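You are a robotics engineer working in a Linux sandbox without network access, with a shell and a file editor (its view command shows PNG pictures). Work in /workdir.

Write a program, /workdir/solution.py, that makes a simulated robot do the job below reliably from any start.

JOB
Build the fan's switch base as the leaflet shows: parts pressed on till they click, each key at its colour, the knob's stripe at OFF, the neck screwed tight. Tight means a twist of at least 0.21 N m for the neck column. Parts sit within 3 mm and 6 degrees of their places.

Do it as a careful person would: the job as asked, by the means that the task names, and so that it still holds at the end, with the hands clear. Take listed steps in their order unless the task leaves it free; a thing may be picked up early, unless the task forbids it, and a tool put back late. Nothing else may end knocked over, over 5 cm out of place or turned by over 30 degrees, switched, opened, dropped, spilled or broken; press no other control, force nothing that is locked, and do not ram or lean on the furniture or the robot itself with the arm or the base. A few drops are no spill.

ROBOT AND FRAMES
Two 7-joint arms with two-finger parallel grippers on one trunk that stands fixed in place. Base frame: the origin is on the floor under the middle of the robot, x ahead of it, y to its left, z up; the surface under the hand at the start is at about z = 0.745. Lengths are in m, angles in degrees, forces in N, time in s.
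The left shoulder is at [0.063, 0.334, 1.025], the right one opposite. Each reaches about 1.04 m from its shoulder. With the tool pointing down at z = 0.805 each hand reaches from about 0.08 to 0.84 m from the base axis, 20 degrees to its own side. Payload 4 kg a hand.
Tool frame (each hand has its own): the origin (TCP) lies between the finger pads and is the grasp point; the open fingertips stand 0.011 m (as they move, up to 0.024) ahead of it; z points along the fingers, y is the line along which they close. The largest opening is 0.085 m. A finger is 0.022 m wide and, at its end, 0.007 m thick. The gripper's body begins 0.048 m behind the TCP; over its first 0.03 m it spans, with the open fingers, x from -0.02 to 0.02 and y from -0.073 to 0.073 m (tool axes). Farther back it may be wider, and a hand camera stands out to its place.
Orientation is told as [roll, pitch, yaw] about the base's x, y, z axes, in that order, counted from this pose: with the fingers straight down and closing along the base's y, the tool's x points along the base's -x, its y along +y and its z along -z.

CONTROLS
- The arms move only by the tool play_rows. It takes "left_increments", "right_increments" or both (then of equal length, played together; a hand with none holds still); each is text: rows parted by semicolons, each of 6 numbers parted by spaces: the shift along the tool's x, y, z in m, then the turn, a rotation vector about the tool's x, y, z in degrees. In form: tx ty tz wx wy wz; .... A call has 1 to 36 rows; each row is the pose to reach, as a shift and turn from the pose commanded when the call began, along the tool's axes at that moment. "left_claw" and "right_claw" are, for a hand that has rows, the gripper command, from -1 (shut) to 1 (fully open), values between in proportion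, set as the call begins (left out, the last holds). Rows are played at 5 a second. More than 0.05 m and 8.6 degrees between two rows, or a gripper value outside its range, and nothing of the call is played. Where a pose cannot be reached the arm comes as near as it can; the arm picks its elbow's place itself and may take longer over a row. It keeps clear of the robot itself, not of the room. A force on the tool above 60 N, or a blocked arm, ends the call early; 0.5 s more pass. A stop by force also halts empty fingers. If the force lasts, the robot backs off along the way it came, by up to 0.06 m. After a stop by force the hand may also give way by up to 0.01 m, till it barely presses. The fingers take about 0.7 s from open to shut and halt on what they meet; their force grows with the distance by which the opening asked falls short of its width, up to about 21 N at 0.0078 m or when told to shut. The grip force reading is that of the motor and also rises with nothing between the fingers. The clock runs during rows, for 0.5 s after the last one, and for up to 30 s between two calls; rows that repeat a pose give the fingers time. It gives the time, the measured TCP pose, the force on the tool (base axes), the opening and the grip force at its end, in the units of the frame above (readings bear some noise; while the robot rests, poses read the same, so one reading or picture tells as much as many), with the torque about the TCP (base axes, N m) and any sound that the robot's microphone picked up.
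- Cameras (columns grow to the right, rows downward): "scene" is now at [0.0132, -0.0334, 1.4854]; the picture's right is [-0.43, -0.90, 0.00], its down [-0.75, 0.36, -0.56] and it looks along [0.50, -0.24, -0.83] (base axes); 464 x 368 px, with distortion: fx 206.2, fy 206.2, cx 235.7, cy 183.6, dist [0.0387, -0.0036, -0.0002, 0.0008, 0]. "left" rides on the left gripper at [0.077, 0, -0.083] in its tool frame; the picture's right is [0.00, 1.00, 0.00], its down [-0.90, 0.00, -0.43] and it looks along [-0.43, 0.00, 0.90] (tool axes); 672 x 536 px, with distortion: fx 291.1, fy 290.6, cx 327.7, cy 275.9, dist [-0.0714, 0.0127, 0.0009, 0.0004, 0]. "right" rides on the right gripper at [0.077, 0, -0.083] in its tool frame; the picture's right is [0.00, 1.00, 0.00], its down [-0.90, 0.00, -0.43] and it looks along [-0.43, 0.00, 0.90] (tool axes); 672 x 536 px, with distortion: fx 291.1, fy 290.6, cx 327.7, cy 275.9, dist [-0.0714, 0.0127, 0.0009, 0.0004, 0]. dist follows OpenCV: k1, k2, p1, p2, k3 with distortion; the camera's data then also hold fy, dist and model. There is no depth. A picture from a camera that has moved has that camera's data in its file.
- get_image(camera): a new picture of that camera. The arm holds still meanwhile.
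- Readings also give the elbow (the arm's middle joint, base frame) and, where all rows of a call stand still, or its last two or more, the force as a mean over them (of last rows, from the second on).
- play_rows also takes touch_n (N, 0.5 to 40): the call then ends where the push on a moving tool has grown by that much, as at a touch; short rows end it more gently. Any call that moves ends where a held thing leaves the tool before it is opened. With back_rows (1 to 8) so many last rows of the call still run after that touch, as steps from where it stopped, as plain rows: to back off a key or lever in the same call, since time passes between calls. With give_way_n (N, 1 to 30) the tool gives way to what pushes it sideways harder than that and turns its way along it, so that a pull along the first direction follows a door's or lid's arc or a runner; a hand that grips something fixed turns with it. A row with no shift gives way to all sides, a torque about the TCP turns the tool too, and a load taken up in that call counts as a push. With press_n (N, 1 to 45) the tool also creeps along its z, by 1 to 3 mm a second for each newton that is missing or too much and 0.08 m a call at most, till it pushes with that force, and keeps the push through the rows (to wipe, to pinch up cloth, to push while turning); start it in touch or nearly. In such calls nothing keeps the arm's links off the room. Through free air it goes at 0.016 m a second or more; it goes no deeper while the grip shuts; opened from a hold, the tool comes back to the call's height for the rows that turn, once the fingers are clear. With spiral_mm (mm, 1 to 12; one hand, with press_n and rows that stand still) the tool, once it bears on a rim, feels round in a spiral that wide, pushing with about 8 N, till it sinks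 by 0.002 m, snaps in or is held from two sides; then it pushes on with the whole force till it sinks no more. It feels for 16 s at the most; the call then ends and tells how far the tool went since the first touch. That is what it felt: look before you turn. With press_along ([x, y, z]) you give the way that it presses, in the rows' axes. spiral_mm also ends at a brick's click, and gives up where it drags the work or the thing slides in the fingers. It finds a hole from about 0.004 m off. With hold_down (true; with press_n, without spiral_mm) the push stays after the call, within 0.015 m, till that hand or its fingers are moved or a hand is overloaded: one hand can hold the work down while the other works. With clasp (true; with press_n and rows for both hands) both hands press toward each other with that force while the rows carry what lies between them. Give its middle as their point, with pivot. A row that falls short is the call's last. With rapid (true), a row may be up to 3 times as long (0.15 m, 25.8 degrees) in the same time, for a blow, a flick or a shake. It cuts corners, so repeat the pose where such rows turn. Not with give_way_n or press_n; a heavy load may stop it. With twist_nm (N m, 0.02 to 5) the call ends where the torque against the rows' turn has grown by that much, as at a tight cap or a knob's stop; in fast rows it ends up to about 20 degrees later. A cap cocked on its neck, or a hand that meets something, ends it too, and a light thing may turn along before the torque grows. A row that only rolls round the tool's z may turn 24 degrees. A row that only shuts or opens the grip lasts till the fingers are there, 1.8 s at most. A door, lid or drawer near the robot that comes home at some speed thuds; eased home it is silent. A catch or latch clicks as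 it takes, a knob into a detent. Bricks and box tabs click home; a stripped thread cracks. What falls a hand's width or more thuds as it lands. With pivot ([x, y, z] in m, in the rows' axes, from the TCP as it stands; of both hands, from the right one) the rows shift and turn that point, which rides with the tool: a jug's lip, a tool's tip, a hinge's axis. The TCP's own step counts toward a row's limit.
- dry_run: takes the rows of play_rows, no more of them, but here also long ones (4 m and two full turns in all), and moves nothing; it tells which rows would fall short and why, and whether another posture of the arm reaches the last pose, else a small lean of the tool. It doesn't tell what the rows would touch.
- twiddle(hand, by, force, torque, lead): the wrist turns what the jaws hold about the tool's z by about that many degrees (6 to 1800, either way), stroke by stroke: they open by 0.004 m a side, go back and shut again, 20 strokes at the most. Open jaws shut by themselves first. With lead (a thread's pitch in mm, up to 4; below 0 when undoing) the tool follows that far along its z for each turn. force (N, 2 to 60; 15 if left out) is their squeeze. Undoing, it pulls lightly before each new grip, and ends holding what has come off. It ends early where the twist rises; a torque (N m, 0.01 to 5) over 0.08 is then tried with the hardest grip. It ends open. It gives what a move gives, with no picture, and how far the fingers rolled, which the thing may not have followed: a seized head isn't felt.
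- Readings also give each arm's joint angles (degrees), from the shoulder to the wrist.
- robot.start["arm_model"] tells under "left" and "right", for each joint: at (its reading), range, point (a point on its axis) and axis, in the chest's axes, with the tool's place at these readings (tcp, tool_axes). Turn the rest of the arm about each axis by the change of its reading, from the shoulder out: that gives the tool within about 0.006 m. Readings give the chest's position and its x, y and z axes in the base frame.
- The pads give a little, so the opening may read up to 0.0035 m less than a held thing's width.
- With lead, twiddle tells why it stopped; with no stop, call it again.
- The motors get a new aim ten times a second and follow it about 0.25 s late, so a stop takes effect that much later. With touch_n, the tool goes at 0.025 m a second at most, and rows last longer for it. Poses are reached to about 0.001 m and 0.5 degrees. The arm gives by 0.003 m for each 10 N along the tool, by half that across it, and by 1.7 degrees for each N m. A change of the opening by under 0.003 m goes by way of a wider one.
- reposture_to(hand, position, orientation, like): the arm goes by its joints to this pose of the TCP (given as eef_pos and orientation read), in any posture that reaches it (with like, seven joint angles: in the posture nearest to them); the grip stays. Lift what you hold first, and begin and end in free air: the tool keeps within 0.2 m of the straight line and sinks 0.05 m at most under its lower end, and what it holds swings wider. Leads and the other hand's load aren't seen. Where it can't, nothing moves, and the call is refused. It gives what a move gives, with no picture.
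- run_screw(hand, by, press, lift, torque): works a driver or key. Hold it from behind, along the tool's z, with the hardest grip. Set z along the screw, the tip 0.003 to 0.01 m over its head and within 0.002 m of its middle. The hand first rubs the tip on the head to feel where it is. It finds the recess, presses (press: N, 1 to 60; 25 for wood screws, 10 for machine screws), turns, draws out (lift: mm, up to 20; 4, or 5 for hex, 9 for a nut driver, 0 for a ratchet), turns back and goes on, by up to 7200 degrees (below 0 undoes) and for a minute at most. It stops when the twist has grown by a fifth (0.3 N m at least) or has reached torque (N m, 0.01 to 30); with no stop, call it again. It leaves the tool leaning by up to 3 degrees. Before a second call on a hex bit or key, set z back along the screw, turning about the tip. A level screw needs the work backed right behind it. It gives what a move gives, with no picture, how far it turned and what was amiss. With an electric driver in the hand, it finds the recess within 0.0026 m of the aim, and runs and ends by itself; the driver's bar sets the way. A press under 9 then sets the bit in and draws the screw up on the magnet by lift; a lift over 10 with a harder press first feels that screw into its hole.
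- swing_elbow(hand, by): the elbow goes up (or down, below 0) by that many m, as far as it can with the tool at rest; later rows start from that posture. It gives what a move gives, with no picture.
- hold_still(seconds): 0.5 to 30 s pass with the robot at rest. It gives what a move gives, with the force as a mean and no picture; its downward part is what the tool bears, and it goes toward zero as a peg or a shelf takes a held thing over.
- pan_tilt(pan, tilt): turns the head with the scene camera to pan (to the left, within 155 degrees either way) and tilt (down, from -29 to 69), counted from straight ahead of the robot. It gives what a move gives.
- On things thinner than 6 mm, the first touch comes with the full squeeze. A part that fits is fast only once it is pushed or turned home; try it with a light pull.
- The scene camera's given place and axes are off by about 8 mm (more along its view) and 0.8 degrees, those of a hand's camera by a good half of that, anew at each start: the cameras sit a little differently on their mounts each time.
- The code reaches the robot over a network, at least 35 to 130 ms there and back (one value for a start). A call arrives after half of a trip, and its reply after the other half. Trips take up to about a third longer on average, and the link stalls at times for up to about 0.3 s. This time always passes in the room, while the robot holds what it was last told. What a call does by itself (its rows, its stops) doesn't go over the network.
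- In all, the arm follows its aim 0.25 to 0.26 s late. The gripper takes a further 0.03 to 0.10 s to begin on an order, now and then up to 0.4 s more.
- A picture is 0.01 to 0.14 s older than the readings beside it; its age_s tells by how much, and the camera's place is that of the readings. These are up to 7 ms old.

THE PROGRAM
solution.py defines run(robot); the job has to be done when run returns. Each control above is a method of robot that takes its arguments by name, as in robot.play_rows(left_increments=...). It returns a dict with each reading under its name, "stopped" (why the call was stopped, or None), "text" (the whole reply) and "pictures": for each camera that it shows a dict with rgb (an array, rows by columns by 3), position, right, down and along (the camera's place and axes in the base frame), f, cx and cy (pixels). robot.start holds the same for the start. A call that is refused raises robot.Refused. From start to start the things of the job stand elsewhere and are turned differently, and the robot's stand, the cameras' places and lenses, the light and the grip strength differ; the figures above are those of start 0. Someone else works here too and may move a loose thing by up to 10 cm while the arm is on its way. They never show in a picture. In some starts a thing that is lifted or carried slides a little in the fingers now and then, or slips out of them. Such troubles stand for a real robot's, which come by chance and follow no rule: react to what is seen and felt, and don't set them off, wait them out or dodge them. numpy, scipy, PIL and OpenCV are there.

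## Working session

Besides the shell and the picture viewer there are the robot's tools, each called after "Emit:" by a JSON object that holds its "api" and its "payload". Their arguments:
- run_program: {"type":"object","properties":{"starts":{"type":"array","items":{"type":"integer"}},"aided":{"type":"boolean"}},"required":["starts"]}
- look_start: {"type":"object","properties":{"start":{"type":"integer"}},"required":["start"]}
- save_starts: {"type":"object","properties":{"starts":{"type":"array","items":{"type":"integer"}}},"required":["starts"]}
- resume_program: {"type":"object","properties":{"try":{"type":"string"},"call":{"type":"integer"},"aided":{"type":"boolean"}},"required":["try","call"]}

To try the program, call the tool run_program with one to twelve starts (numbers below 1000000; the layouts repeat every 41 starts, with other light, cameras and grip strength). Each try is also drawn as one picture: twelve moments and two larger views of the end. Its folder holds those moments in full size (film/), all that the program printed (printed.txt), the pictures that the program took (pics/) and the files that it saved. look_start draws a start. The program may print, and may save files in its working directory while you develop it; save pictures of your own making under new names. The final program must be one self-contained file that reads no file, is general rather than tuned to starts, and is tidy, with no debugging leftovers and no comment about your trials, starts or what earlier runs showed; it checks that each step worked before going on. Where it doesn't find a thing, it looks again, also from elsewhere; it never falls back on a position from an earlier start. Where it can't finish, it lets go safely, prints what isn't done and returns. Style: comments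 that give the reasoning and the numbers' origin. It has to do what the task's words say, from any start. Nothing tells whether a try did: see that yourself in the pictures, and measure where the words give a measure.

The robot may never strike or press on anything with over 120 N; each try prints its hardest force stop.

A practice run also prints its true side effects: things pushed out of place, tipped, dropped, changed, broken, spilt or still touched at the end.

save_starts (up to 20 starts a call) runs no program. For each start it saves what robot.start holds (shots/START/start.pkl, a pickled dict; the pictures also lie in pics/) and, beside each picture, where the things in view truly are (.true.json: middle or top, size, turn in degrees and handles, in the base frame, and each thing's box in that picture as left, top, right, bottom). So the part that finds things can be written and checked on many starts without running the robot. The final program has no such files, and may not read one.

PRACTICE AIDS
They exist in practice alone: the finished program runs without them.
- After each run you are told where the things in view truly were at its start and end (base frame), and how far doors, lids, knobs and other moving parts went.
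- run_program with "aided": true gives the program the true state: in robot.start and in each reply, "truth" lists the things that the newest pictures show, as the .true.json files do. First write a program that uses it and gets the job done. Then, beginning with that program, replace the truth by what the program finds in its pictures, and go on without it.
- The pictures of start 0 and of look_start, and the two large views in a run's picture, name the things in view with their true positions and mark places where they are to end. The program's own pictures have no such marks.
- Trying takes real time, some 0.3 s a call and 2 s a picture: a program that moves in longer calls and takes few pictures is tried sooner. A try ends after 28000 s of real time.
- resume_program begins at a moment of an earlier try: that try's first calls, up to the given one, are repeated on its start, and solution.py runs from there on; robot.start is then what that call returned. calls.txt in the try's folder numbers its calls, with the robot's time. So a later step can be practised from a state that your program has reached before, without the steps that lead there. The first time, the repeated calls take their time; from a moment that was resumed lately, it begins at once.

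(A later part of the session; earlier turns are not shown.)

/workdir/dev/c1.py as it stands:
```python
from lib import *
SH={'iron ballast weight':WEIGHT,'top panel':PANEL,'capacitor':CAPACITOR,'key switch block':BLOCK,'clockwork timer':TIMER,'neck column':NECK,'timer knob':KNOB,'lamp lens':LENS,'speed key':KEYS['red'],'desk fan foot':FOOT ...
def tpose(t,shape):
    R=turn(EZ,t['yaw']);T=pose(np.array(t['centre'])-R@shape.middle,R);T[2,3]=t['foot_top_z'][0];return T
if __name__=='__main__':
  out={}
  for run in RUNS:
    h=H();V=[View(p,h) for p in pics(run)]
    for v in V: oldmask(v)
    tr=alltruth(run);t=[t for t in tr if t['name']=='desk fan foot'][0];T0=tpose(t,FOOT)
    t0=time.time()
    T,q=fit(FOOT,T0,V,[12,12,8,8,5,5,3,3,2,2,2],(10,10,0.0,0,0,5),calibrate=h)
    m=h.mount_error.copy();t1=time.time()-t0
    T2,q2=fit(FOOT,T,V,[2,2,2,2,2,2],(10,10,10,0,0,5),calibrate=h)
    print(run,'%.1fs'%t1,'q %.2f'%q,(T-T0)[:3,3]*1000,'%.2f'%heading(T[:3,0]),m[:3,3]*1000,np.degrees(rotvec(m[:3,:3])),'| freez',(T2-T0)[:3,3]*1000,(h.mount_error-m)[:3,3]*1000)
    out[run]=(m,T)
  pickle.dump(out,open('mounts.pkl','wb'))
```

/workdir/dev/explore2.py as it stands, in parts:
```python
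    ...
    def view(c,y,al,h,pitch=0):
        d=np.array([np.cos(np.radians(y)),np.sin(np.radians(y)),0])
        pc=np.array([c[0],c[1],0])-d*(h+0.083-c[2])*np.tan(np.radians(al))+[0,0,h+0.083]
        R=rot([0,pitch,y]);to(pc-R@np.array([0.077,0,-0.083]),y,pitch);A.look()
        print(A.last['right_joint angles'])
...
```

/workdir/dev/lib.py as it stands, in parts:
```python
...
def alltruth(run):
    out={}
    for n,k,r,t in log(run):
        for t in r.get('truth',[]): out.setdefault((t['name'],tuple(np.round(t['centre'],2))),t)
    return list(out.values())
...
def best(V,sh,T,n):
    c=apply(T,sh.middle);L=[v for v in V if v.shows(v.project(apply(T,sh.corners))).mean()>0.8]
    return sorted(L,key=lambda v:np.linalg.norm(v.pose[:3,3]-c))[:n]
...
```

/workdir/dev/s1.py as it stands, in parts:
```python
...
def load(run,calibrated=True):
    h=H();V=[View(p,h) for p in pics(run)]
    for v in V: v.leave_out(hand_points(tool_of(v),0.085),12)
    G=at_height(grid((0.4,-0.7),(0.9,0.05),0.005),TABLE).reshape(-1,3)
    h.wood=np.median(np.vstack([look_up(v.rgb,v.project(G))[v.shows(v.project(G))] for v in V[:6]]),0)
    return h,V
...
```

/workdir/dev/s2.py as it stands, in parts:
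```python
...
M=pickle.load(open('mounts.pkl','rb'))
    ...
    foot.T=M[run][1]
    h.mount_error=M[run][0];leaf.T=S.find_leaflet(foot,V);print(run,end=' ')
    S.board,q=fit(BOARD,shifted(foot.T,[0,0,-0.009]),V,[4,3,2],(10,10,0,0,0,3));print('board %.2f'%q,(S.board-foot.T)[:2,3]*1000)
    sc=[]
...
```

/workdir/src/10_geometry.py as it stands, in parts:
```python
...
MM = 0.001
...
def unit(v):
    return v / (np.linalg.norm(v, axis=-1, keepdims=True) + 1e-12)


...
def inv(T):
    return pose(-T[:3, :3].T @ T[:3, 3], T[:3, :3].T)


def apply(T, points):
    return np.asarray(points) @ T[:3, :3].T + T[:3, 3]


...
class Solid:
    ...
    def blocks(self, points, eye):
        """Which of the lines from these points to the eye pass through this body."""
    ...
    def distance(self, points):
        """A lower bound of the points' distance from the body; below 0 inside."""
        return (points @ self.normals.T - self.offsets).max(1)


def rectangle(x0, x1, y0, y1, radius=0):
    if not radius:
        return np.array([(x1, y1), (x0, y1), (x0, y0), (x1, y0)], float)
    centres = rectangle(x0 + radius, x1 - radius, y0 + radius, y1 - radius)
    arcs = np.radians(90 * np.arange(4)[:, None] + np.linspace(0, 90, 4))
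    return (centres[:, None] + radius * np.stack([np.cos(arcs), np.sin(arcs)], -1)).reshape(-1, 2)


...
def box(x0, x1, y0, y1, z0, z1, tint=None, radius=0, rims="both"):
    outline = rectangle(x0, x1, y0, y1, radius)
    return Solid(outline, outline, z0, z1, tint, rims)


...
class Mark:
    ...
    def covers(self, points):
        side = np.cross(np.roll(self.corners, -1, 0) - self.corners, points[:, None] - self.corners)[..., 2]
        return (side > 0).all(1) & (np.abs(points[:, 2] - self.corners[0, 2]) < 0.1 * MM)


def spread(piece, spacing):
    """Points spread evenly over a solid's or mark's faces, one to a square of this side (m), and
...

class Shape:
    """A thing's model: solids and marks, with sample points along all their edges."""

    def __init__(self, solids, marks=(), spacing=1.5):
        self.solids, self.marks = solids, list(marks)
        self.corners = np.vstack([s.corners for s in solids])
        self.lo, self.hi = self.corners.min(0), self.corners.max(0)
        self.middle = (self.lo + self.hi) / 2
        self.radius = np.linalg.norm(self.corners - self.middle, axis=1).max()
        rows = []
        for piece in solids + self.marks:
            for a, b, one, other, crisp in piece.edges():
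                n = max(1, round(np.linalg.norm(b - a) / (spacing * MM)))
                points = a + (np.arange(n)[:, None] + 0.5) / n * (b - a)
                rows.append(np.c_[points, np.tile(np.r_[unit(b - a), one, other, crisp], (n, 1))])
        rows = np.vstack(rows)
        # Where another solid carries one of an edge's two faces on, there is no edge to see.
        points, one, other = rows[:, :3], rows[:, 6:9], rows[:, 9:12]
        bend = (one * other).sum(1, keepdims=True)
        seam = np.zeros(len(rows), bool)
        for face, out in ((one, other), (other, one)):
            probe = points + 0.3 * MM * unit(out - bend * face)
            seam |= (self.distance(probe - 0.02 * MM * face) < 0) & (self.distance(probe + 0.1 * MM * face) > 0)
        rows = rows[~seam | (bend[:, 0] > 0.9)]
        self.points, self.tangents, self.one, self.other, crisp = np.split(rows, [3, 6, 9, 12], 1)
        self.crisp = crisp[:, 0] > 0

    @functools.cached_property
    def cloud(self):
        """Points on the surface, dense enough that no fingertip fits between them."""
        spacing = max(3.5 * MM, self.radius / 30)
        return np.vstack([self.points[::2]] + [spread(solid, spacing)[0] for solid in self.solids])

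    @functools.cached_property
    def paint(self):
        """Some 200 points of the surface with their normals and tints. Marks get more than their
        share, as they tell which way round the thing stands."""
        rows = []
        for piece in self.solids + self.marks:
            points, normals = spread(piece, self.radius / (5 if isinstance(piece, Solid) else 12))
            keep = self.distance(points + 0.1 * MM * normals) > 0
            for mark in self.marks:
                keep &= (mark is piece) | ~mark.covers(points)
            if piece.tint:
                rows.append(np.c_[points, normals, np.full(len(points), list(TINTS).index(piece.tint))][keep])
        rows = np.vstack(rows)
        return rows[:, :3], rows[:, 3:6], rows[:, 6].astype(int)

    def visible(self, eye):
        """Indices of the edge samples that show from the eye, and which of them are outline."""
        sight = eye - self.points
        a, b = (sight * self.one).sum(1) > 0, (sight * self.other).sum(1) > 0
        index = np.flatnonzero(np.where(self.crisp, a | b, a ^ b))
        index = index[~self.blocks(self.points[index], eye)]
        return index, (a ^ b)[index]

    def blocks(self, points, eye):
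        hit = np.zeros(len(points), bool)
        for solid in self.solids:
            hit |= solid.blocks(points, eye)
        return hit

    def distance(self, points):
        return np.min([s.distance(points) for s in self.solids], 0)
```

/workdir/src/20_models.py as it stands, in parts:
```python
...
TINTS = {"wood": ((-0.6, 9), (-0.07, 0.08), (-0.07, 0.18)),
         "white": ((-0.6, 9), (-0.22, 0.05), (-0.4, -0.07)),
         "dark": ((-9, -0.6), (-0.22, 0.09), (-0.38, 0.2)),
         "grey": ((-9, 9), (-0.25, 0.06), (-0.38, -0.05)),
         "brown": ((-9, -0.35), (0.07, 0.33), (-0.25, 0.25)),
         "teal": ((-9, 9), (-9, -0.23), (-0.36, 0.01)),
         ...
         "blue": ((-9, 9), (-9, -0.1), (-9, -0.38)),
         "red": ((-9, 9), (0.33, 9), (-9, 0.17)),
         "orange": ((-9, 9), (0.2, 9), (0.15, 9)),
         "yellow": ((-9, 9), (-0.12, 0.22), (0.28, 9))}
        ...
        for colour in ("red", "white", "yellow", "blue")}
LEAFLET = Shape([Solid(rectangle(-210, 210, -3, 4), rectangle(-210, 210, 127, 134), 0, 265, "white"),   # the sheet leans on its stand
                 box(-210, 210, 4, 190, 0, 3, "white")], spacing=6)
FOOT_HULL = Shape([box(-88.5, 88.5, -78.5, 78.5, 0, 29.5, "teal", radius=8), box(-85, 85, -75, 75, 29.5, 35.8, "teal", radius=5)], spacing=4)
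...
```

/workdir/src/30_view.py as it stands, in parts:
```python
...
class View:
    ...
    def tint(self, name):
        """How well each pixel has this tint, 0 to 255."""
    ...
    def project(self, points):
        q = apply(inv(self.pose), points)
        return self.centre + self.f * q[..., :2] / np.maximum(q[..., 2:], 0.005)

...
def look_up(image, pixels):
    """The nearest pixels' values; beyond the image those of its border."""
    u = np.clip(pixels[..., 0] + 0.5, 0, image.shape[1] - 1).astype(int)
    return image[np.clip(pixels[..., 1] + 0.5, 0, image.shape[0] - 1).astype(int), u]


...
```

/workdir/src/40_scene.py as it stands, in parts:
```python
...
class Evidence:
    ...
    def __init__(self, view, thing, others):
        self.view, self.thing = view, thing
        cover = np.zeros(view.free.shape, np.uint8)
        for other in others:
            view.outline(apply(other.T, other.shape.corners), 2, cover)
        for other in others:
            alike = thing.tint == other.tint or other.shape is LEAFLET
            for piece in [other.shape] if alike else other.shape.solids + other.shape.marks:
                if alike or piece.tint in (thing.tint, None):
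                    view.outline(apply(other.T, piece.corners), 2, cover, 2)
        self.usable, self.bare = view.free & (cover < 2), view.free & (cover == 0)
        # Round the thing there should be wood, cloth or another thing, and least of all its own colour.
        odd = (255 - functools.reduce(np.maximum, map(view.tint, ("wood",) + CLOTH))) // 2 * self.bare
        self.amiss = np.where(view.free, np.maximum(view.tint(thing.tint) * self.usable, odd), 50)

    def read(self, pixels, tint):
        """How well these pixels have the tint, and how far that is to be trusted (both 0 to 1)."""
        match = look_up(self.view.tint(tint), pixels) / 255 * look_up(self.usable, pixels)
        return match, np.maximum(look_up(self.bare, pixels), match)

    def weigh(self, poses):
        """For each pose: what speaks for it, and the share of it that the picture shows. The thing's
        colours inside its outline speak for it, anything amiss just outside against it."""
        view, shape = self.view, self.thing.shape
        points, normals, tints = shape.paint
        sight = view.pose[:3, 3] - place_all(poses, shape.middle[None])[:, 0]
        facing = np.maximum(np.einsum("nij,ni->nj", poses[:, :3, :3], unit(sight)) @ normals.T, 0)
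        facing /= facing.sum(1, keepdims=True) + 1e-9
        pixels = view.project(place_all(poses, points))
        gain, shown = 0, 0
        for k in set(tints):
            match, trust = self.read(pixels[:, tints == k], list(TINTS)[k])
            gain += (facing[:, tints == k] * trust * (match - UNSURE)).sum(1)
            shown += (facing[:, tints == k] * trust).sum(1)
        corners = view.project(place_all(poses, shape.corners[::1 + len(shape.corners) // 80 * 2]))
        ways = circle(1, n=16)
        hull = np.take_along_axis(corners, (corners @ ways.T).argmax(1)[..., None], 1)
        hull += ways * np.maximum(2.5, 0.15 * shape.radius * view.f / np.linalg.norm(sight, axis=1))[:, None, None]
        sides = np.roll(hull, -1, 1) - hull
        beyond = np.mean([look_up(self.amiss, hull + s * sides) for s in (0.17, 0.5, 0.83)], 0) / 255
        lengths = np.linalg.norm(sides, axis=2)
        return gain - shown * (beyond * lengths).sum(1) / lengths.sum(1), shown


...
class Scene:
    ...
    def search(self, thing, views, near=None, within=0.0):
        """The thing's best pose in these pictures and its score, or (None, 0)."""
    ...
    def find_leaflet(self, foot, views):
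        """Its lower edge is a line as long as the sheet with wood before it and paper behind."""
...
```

View /workdir/dev/v1.png

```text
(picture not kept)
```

```bash
cd /workdir
python - <<'E'
s=open('src/20_models.py').read()
s=s.replace('rectangle(-210, 210, 0, 4), rectangle(-210, 210, 134, 138), 0, 265','rectangle(-210, 210, -3, 4), rectangle(-210, 210, 127, 134), 0, 265').replace('box(-210, 210, 4, 193, 0, 3','box(-210, 210, 4, 190, 0, 3')
open('src/20_models.py','w').write(s)
s=open('dev/s2.py').read()
a=s.index("    T,s=S.search(leaf");b=s.index("    S.board,q=")
s=s[:a]+"    h.mount_error=M[run][0];leaf.T=S.find_leaflet(foot,V);print(run,end=' ')\n"+s[b:]
open('dev/s2.py','w').write(s)
E
cd dev; cat > par.sh <<'E'
export OMP_NUM_THREADS=1 OPENBLAS_NUM_THREADS=1
python $1 017_start{7,9,11,12,13,16} > o1.txt 2>&1 &
python $1 017_start{20,22,25,26,30,31} > o2.txt 2>&1; wait; cat o1.txt o2.txt
E
bash par.sh s2.py
```

```text
017_start7 board 0.84 [-0.08 -0.  ]
    block     brown  e=[  3.23 -29.    -0.36] tilt 1/0 dyaw 0 0.47 0.7s
    timer     white  e=[-169.38 -272.93    8.58] tilt 89/0 dyaw 120 0.87 3.8s
    lens      orange e=[ 0.7  -0.12 -0.75] tilt 90/0 dyaw 0 0.86 0.6s
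    0.76 0.47 0.87 0.78 0.86 0.88 0.84 0.86 0.85 0.83 0.88 0.70
017_start9 board 0.76 [-0.14  0.42]
    timer     white  e=[116.76 -71.98  -0.03] tilt 89/0 dyaw -20 0.58 3.2s
    key       white  e=[269.64 161.95  16.29] tilt 90/0 dyaw 39 0.88 2.3s
    0.77 0.65 0.58 0.85 0.93 0.79 0.88 0.87 0.89 0.88 0.88 0.82
017_start11 board 0.88 [-0.03 -0.13]
    panel     white  e=[417.38 425.64  -8.62] tilt 2/0 dyaw 69 0.73 0.7s
    block     brown  e=[-0.07  0.06 -0.02] tilt 1/0 dyaw 0 0.60 1.1s
    timer     white  e=[281.37 -78.6   13.18] tilt 89/0 dyaw -165 0.89 3.7s
    key       white  e=[-0.38 -0.1   0.33] tilt 0/0 dyaw -1 0.60 1.8s
    0.73 0.60 0.89 0.82 0.81 0.87 0.77 0.81 0.70 0.60 0.89 0.78
017_start12 board 0.73 [-0.03  0.48]
    block     brown  e=[-5.21 -0.29  1.13] tilt 1/0 dyaw 179 0.61 0.7s
    timer     white  e=[ 530.43 -385.01   -8.79] tilt 92/19 dyaw -32 0.67 2.3s
    0.79 0.61 0.67 0.87 0.88 0.90 0.72 0.80 0.81 0.92 0.93 0.77
017_start13 board 0.76 [-0.04  0.09]
    timer     white  e=[ 427.95 -709.02   -5.39] tilt 90/18 dyaw 119 0.67 3.4s
    capacitor dark   e=[-192.18  -55.26   -6.42] tilt 90/0 dyaw 35 0.86 2.0s
    0.80 0.72 0.67 0.82 0.88 0.75 0.86 0.86 0.81 0.81 0.90 0.81
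017_start16 board 0.78 [-0.07  0.21]
    block     brown  e=[-3.55 -0.83  0.73] tilt 1/0 dyaw 179 0.58 0.6s
    timer     white  e=[ 184.87 -194.81    4.37] tilt 90/0 dyaw 45 0.88 3.7s
    capacitor dark   e=[-4.34 -1.69  0.46] tilt 92/90 dyaw 0 0.80 1.2s
    0.73 0.58 0.88 0.78 0.96 0.91 0.80 0.74 0.73 0.76 0.85 0.74
017_start20 board 0.73 [ 0.02 -0.06]
    panel     white  e=[-1.58 -4.23  0.38] tilt 2/0 dyaw 0 0.80 0.4s
    timer     white  e=[ 484.71 -526.07   -5.01] tilt 90/0 dyaw -83 0.69 2.7s
    capacitor dark   e=[-80.47 196.26 -10.22] tilt 90/18 dyaw -48 0.81 1.5s
    key       white  e=[-134.72  321.05   -1.65] tilt 92/0 dyaw -29 0.91 3.0s
    0.80 0.84 0.69 0.79 0.94 0.69 0.81 0.85 0.81 0.91 0.78 0.75
017_start22 board 0.75 [-0.15  0.07]
    timer     white  e=[-4.62 12.7   4.67] tilt 90/0 dyaw 90 0.42 2.8s
    0.78 0.69 0.42 0.78 0.86 0.85 0.87 0.81 0.77 0.90 0.90 0.76
017_start25 board 0.80 [-0.13  0.22]
    block     brown  e=[ -6.87 -29.03   0.25] tilt 0/0 dyaw 0 0.51 0.6s
    timer     white  e=[-0.37  0.26  0.74] tilt 1/0 dyaw 0 0.49 3.2s
    capacitor dark   e=[172.68 137.96  -9.01] tilt 0/0 dyaw -62 0.75 1.1s
    0.70 0.51 0.49 0.75 0.89 0.70 0.75 0.90 0.84 0.82 0.93 0.85
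017_start26 board 0.82 [-0.02 -0.23]
    timer     white  e=[  18.09 -169.19    3.67] tilt 91/0 dyaw -34 0.86 4.1s
    key       white  e=[-211.    394.88   -1.92] tilt 90/0 dyaw -8 0.87 2.0s
    0.74 0.75 0.86 0.79 0.82 0.92 0.84 0.80 0.78 0.87 0.88 0.78
017_start30 board 0.67 [-0.11 -0.01]
    block     brown  e=[  51.21 -474.34  -10.08] tilt 90/0 dyaw -35 0.92 2.2s
    timer     white  e=[3.51 8.06 0.63] tilt 90/0 dyaw -130 0.46 3.6s
    lens      orange e=[-0.83  0.41 -0.57] tilt 91/0 dyaw 0 0.88 0.9s
    key       white  e=[ 92.8  182.35   7.17] tilt 89/0 dyaw 81 0.85 1.7s
    0.71 0.92 0.46 0.76 0.73 0.79 0.78 0.88 0.69 0.85 0.88 0.70
017_start31 board 0.81 [-0.    0.18]
    timer     white  e=[  18.25 -331.56   -0.74] tilt 90/0 dyaw -86 0.82 3.4s
    key       white  e=[-32.61 202.2    6.5 ] tilt 90/0 dyaw -72 0.70 1.6s
    0.76 0.73 0.82 0.90 0.95 0.91 0.83 0.91 0.77 0.70 0.89 0.86
```

```bash
cd /workdir/dev; cat > s4.py <<'E'
from s2 import *
COL={'wood':(90,130,160),'white':(255,255,255),'dark':(0,0,0),'brown':(20,50,110),'teal':(150,150,0),'green':(0,140,0),'blue':(255,0,0),'red':(0,0,255),'orange':(0,140,255),'yellow':(0,230,230)}
def tintimg(v):
    A=np.stack([v.tint(k) for k in COL]);im=np.array(list(COL.values()),np.uint8)[A.argmax(0)];im[A.max(0)<110]=(255,0,255);return im
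def crop(v,im,c,rad,size=240):
    u=v.project(c);z=apply(inv(v.pose),c)[2];r=rad*v.f/z;k=size/(2*r)
    return cv2.warpAffine(im,np.array([[-k,0,size/2+k*u[0]],[0,-k,size/2+k*u[1]]]),(size,size),flags=cv2.INTER_LINEAR)
if __name__=='__main__':
  rows=[]
  for run in ('017_start22','017_start30','017_start7','017_start16'):
    h,V=load(run);h.mount_error=M[run][0];tr={t['name']:t for t in alltruth(run)};r=[]
    for nm in ('clockwork timer','key switch block'):
        sh=SH[nm];T=tpose(tr[nm],sh)
        for v in (best(V,sh,T,2)*2)[:2]:
            c=apply(T,sh.middle);r+=[crop(v,v.rgb[...,::-1].copy(),c,sh.radius*1.2),crop(v,tintimg(v),c,sh.radius*1.2)]
    rows.append(np.hstack(r))
  cv2.imwrite('v1.png',np.vstack(rows))
E
python s4.py
```

```text
(no output)
```

View /workdir/dev/v1.png

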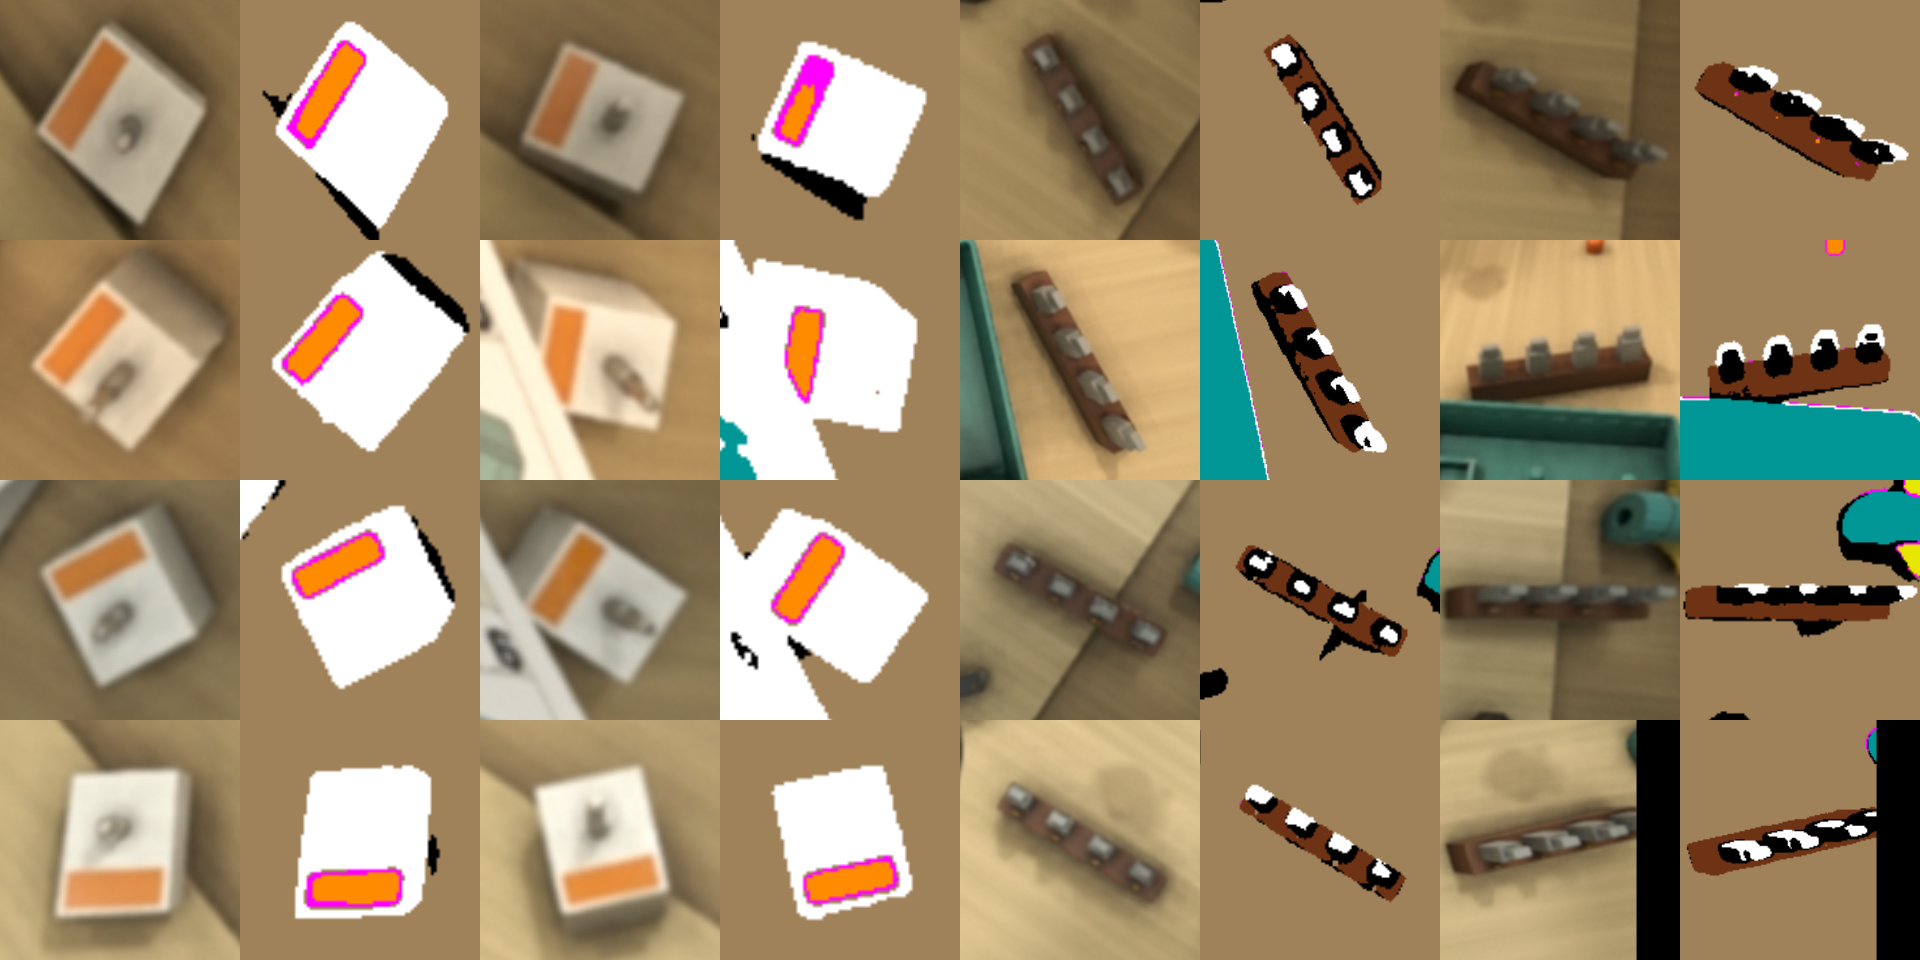

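```bash
cd /workdir; python - <<'E'
s=open('src/10_geometry.py').read()
s=s.replace('''        self.lo, self.hi = self.corners.min(0)''','''        self.rough = np.vstack([s.corners[::2 if len(s.low) > 16 else 1] for s in solids])
        self.lo, self.hi = self.corners.min(0)''')
a=s.index('    @functools.cached_property\n    def paint');b=s.index('    def visible(self')
s=s[:a]+'''    @functools.cached_property
    def paint(self):
        """Some 200 points of the surface, their tints, and each one's share of the look from each of
        the SIGHTS. Marks get more than their share, as they tell which way round the thing stands."""
        rows = []
        for piece in self.solids + self.marks:
            points, normals = spread(piece, self.radius / (6 if isinstance(piece, Solid) else 9))
            keep = self.distance(points + 0.1 * MM * normals) > 0
            for mark in self.marks:
                keep &= (mark is piece) | ~mark.covers(points)
            if piece.tint:
                rows.append(np.c_[points, normals, np.full(len(points), list(TINTS).index(piece.tint))][keep])
        points, normals, tints = np.split(np.vstack(rows), [3, 6], 1)
        shares = np.array([np.maximum(normals @ s, 0) * ~self.blocks(points + 0.1 * MM * normals, s) for s in SIGHTS])
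        return points, tints[:, 0].astype(int), shares / shares.sum(1, keepdims=True)

'''+s[b:]
s=s.replace('''class Shape:''','''def directions(count):
    """Directions spread evenly over the sphere, each a golden angle on from the last."""
    k = np.arange(count) + 0.5
    z = 1 - 2 * k / count
    return np.c_[np.sqrt(1 - z * z) * np.cos(2.39996 * k), np.sqrt(1 - z * z) * np.sin(2.39996 * k), z]


SIGHTS = directions(300)


class Shape:''')
open('src/10_geometry.py','w').write(s)
s=open('src/40_scene.py').read()
s=s.replace('''        points, normals, tints = shape.paint
''','''        points, tints, shares = shape.paint
''')
s=s.replace('''        facing = np.maximum(np.einsum("nij,ni->nj", poses[:, :3, :3], unit(sight)) @ normals.T, 0)
        facing /= facing.sum(1, keepdims=True) + 1e-9
''','''        facing = shares[(np.einsum("nij,ni->nj", poses[:, :3, :3], sight) @ SIGHTS.T).argmax(1)]
''')
s=s.replace("shape.corners[::1 + len(shape.corners) // 80 * 2]","shape.rough")
s=s.replace('''        return gain - shown * (beyond * lengths).sum(1) / lengths.sum(1), shown
''','''        framed = (facing * look_up(view.free, pixels)).sum(1)
        return gain - shown * (beyond * lengths).sum(1) / lengths.sum(1), 0.6 * shown + 0.4 * framed
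''')
s=s.replace("piece.tint in (thing.tint, None)","piece.tint in (thing.tint, \"grey\", None)")
open('src/40_scene.py','w').write(s)
s=open('src/20_models.py').read()
s=s.replace('"orange": ((-9, 9), (0.2, 9), (0.15, 9))','"orange": ((-0.6, 9), (0.17, 9), (0.06, 9))').replace('"brown": ((-9, -0.35), (0.07, 0.33)','"brown": ((-9, -0.4), (0.05, 0.33)').replace('"red": ((-9, 9), (0.33, 9), (-9, 0.17))','"red": ((-9, 9), (0.33, 9), (-9, 0.15))')
open('src/20_models.py','w').write(s)
E
cd dev; bash par.sh s2.py
```

```text
017_start7 board 0.84 [-0.08 -0.  ]
    0.83 0.71 0.79 0.77 0.83 0.90 0.83 0.88 0.86 0.84 0.90 0.75
017_start9 board 0.76 [-0.14  0.42]
    timer     white  e=[-1.96  7.16 -0.01] tilt 90/0 dyaw 179 0.57 2.7s
    0.85 0.74 0.57 0.87 0.93 0.83 0.87 0.91 0.89 0.83 0.89 0.82
017_start11 board 0.88 [-0.03 -0.13]
    0.74 0.71 0.64 0.84 0.80 0.87 0.78 0.87 0.66 0.62 0.90 0.76
017_start12 board 0.73 [-0.03  0.48]
    block     brown  e=[  9.67 -26.54  -0.03] tilt 1/0 dyaw -0 0.57 1.0s
    0.86 0.57 0.82 0.88 0.86 0.90 0.74 0.86 0.82 0.91 0.93 0.78
017_start13 board 0.76 [-0.04  0.09]
    0.86 0.80 0.80 0.86 0.86 0.76 0.66 0.91 0.83 0.80 0.90 0.84
017_start16 board 0.78 [-0.07  0.21]
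    capacitor dark   e=[-4.33 -1.7   0.47] tilt 92/90 dyaw 0 0.80 0.8s
    lens      orange e=[ 1.81  1.77 -0.53] tilt 90/0 dyaw 0 0.80 1.4s
    0.81 0.75 0.79 0.81 0.88 0.91 0.80 0.80 0.75 0.77 0.86 0.74
017_start20 board 0.73 [ 0.02 -0.06]
    0.83 0.80 0.70 0.88 0.92 0.72 0.76 0.91 0.82 0.69 0.79 0.76
017_start22 board 0.75 [-0.15  0.07]
    0.85 0.84 0.74 0.81 0.83 0.86 0.80 0.87 0.80 0.91 0.89 0.80
017_start25 board 0.80 [-0.13  0.22]
    block     brown  e=[-3.53 -0.86 -1.  ] tilt 2/0 dyaw -179 0.77 0.6s
    0.80 0.77 0.76 0.80 0.88 0.75 0.74 0.92 0.84 0.84 0.95 0.85
017_start26 board 0.82 [-0.02 -0.23]
    0.79 0.82 0.80 0.81 0.82 0.91 0.85 0.83 0.78 0.86 0.90 0.82
017_start30 board 0.67 [-0.11 -0.01]
    lens      orange e=[-0.4   0.89 -0.5 ] tilt 91/0 dyaw 0 0.89 0.6s
    0.81 0.76 0.78 0.79 0.72 0.84 0.81 0.89 0.69 0.84 0.89 0.73
017_start31 board 0.81 [-0.    0.18]
    0.83 0.81 0.71 0.90 0.92 0.93 0.87 0.94 0.75 0.65 0.90 0.87
```

```bash
cd /workdir; cut -c1-150 runs/009_start34/steps.txt | head -75; cat dev/proto2.py | head -70
```

```text
== {'name': 'iron ballast weight', 'centre': [0.63, -0.043, 0.765], 'size': [0.036, 0.07, 0.022], 'yaw': -41.0, 'tilt': 0, 'foot_top_z': [0.754, 0.776
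above      t=11.5 err [ 0.5  0.5 49.9] [-0.   0.1 -0.3] F=[-0.1 -0.1  0.3] M=[ 0. -3. -1.] w=56.1 g=0.0 {'stopped': None}
down       t=12.8 err [ 0.4 -1.3 -1. ] [-0.1  0.2 -0.3] F=[-1.7  1.   1.1] M=[2. 0. 3.] w=56.1 g=0.1 {'stopped': None}
shut       t=14.0 err [ 0.1 -0.7 -0.4] [-0.   0.1  0.1] F=[-0.5  1.1  0.9] M=[12.  3.  1.] w=36.0 g=22.2 {'stopped': None}
lift       t=15.3 err [ 0.3 -0.4 60.4] [-0.   0.1  0.2] F=[-0.3 -0.8 -3.7] M=[-1.  0.  0.] w=36.0 g=22.9 {'stopped': None}
over       t=19.4 err [-0.1 -1.1 29.9] [-0.1 -0.1  0.1] F=[-0.5  0.1 -3.6] M=[1. 4. 1.] w=36.0 g=22.8 {'stopped': None}
[{'name': 'iron ballast weight', 'centre': [0.638, -0.235, 0.805], 'size': [0.036, 0.07, 0.022], 'yaw': -90.0, 'tilt': 0, 'foot_top_z': [0.794, 0.816]
over       t=20.4 err [ 0.4 -0.1 21.9] [-0.1 -0.   0.1] F=[-0.5  0.4 -3.7] M=[-2.  1. -4.] w=36.0 g=22.9 {'stopped': None}
touch      t=23.1 err [ 0.5 -0.4  0.5] [-0.1 -0.1  0.1] F=[-0.7 -0.1 -2.8] M=[-5. -1.  1.] w=36.0 g=23.6 {'stopped': "stopped in row 10 (right hand): 
clock: 23.1
left_eef_pos: [0.348, 0.3301, 1.0805]
left_orientation: [0.0, 0.0, 0.0]
left_force: [-0.3, 0.0, -0.6]
left_ft_torque: [0.01, 0.01, 0.0]
left_width: 0.085
left_grasp_force: 0.0
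left_joint angles: [47.7, -5.8, 43.7, 104.1, 4.0, 80.1, 175.2]
left_elbow: [0.039, 0.3667, 1.4469]
right_eef_pos: [0.6395, -0.2344, 0.7941]
right_orientation: [0.1, 0.1, -179.9]
right_force: [-0.7, -0.1, -2.8]
right_ft_torque: [-0.05, -0.01, 0.01]
right_width: 0.036
right_grasp_force: 23.6
right_joint angles: [12.5, 51.7, 6.2, 73.7, -5.8, 54.8, -5.2]
right_elbow: [0.3827, -0.2655, 1.2849]
right joints allow a turn about the tool's z of: [200.0, -220.0]
chest position: [0.0, 0.0001, 1.0249]
chest axes: [[1.0, 0.0, -0.0001], [0.0, 1.0, 0.0], [0.0001, 0.0, 1.0]]
head pan, tilt: [-28.9, 56.1]
stopped in row 10 (right hand): the force on the tool changed by as much as was asked; the commanded pose now lies on the row's line, as far along as 
spiral8    t=40.3 err [-3.4  0.7 -0.4] [-0.8 -1.3  1.4] F=[1.  3.5 4.3] M=[-19.   3.   4.] w=36.0 g=22.9 {'stopped': None, 'the right tool went since 
clock: 40.3
left_eef_pos: [0.3478, 0.3302, 1.0805]
left_orientation: [0.0, 0.0, 0.0]
left_force: [0.4, -1.0, -0.4]
left_mean force: [0.01, -0.05, 0.01]
left_ft_torque: [0.0, 0.01, 0.0]
left_width: 0.085
left_grasp_force: 0.0
left_joint angles: [47.6, -5.7, 43.7, 104.1, 4.0, 80.1, 175.2]
left_elbow: [0.039, 0.3667, 1.4469]
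right_eef_pos: [0.6356, -0.2333, 0.7932]
right_orientation: [0.8, 1.3, -178.6]
right_force: [1.0, 3.5, 4.3]
right_mean force: [-0.17, -0.15, 3.8]
right_ft_torque: [-0.19, 0.03, 0.04]
right_width: 0.036
right_grasp_force: 22.9
right_joint angles: [13.1, 50.7, 6.1, 76.3, -4.8, 52.1, -5.0]
right_elbow: [0.378, -0.2606, 1.2893]
right joints allow a turn about the tool's z of: [200.0, -220.0]
the right tool went since the first touch: [-0.0041, 0.001, -0.0009]
chest position: [-0.0002, 0.0002, 1.0249]
chest axes: [[1.0, 0.0, 0.0001], [0.0, 1.0, -0.0001], [-0.0001, 0.0001, 1.0]]
head pan, tilt: [-28.9, 56.1]
press12    t=41.8 err [-2.4  1.  -0.3] [-0.9 -1.3  1.2] F=[-0.6  3.2  8.8] M=[-63. -16.  10.] w=36.0 g=23.0 {'stopped': None}
press20    t=43.4 err [-2.3  1.  -0.5] [-1.2 -1.4  1.1] F=[-4.   1.5 17.1] M=[  0. -18.   5.] w=36.0 g=22.5 {'stopped': None}
clock: 43.4
left_eef_pos: [0.3475, 0.3303, 1.0806]
left_orientation: [0.0, 0.0, 0.0]
left_force: [0.0, 0.2, 1.2]
left_mean force: [-0.16, -0.15, -0.11]
left_ft_torque: [0.03, -0.02, 0.0]
left_width: 0.085
left_grasp_force: 0.1
left_joint angles: [47.6, -5.7, 43.7, 104.1, 4.0, 80.1, 175.2]
left_elbow: [0.039, 0.3667, 1.4469]
right_eef_pos: [0.6367, -0.233, 0.7931]
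right_orientation: [1.2, 1.4, -178.9]
right_force: [-4.0, 1.5, 17.1]
right_mean force: [-2.65, 1.86, 15.03]
right_ft_torque: [0.0, -0.18, 0.05]
right_width: 0.036
right_grasp_force: 22.5
def run(robot):
    robot=Rec(robot);h,L=hands(robot)
    known={t['name']:t for t in T0}
    keys=[t for t in T0 if t['name']=='speed key']
    F=pose([0.6113,-0.28,0.754],turn(EZ,-89))
    def pull(name,B,w):
        r=h.play(between(h.aim,shifted(h.aim,EZ*0.006),0.001),touch_n=5);rep('pull',h,r,B)
        tr,v=truth_of(h);say(short(tr,name,'desk fan foot'))
        r=h.play([h.aim]*5,press_n=10);rep('back',h,r,B)
    def stage(t,w,up,to):
        c=np.array([t['centre'][0],t['centre'][1],t['foot_top_z'][0]])
        az=heading(c-h.shoulder)
        def G(p,az): 
            T=down(p,az+180,-20);return shifted(T,EZ*(up*MM+0.004)-T[:3,2]*0.02)
        A=G(c,az);back=-A[:3,2]
        r=travel(h,shifted(A,back*0.07),z=0.93,opening=w*MM+0.025);rep('above',h,r,A)
        r=h.play(between(h.aim,A,0.02));r=h.play([A],opening=0);rep('shut',h,r,A)
        B=shifted(A,np.array(to)-c)
        r=travel(h,shifted(B,EZ*0.01),z=0.88);r=h.play(between(h.aim,shifted(B,-EZ*0.003),0.003),touch_n=2);rep('set',h,r,B)
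        r=h.play([h.aim],opening=w*MM+0.025);r=h.play(between(h.aim,shifted(h.aim,back*0.08),0.03))
        tr,v=truth_of(h);return [u for u in tr if u['name']==t['name']][0]
    def pick(t,seat,w,up,yaws,sym,lean=0):
        say('==',t)
        P=pose([t['centre'][0],t['centre'][1],t['foot_top_z'][0]],turn(EZ,t['yaw']))
        S=F@pose(np.array(seat)*MM)
        opts=[]
        for yaw in yaws:
            G=down(np.r_[0,0,up*MM+tip(w*MM)],yaw)
            for s in range(sym):
                P2=P@pose(R=turn(EZ,360/sym*s))
                opts.append((max(abs(h.roll_for(P2@G,0)),abs(h.roll_for(S@G,0))),len(opts),P2@G,S@G))
        _,_,A,B=min(opts)
        r=travel(h,shifted(A,EZ*0.05),z=0.96,opening=min(OPEN,w*MM+0.02));rep('above',h,r,A)
        r=h.play(between(h.aim,A,0.02));rep('down',h,r,A)
        r=h.play([A],opening=0);rep('shut',h,r,A)
        r=h.play(between(h.aim,shifted(A,EZ*0.06),0.02));rep('lift',h,r,A)
        tr,v=truth_of(h)
        r=travel(h,shifted(B,EZ*0.025),z=0.96);rep('over',h,r,B)
        tr,v=truth_of(h);say(short(tr,t['name'],'desk fan foot'))
        r=h.play(between(h.aim,shifted(B,-EZ*0.003),0.003),touch_n=3);rep('touch',h,r,B)
        return B
    def leave(name,w):
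        r=h.play([h.aim],opening=w*MM+0.006);rep('open',h,r,B)
        r=h.play(between(h.aim,shifted(h.aim,EZ*0.07),0.02));rep('up',h,r,B);h.aim=h.pose
        tr,v=truth_of(h);say(short(tr,name,'desk fan foot'))
    def press(name,B,w):
        if h.pose[2,3]-B[2,3]>0.004:
            r=h.play([h.aim]*6,press_n=8,spiral_mm=3);rep('spiral8',h,r,B)
        for n in (6,9,12,16,25):
            r=h.play([h.aim]*5,press_n=n);rep(f'press{n}',h,r,B)
            if 'heard' in r: break
        pull(name,B,w);leave(name,w)
    B=pick(stage(known['neck column'],28,45,(0.53,-0.03,0.754)),(0,40,51),28,28,(90,),8)
    r=h.play([h.aim]*6,press_n=6,spiral_mm=3);rep('spiral',h,r,B)
    for i in range(3):
        r=h.call('twiddle',hand='right',by=720,force=30,torque=0.3,lead=2);rep('twiddle',h,r,B);say(r['text'].split('chest position')[0][-400:],r['text'].split('head pan')[1]);h.aim=h.pose
        tr,v=truth_of(h);say(short(tr,'neck column','desk fan foot','top panel'))
    r=h.play([h.aim],opening=0.05)
    r=h.play(between(h.aim,shifted(h.aim,EZ*0.09),0.02));h.aim=h.pose
    for t,x in zip(keys[:2],(-43.5,-14.5)):
        B=pick(t,(x,-45,44),28,2,(0,180),2);press('speed key',B,28)
    B=pick(known['timer knob'],(56,20,41.5),32,3,(180,),1);press('timer knob',B,32)
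    t=stage(known['lamp lens'],16,3,(0.55,-0.03,0.754))
    B=pick(t,(-52,20,39),16,2.5,(0,),8);press('lamp lens',B,16)
```

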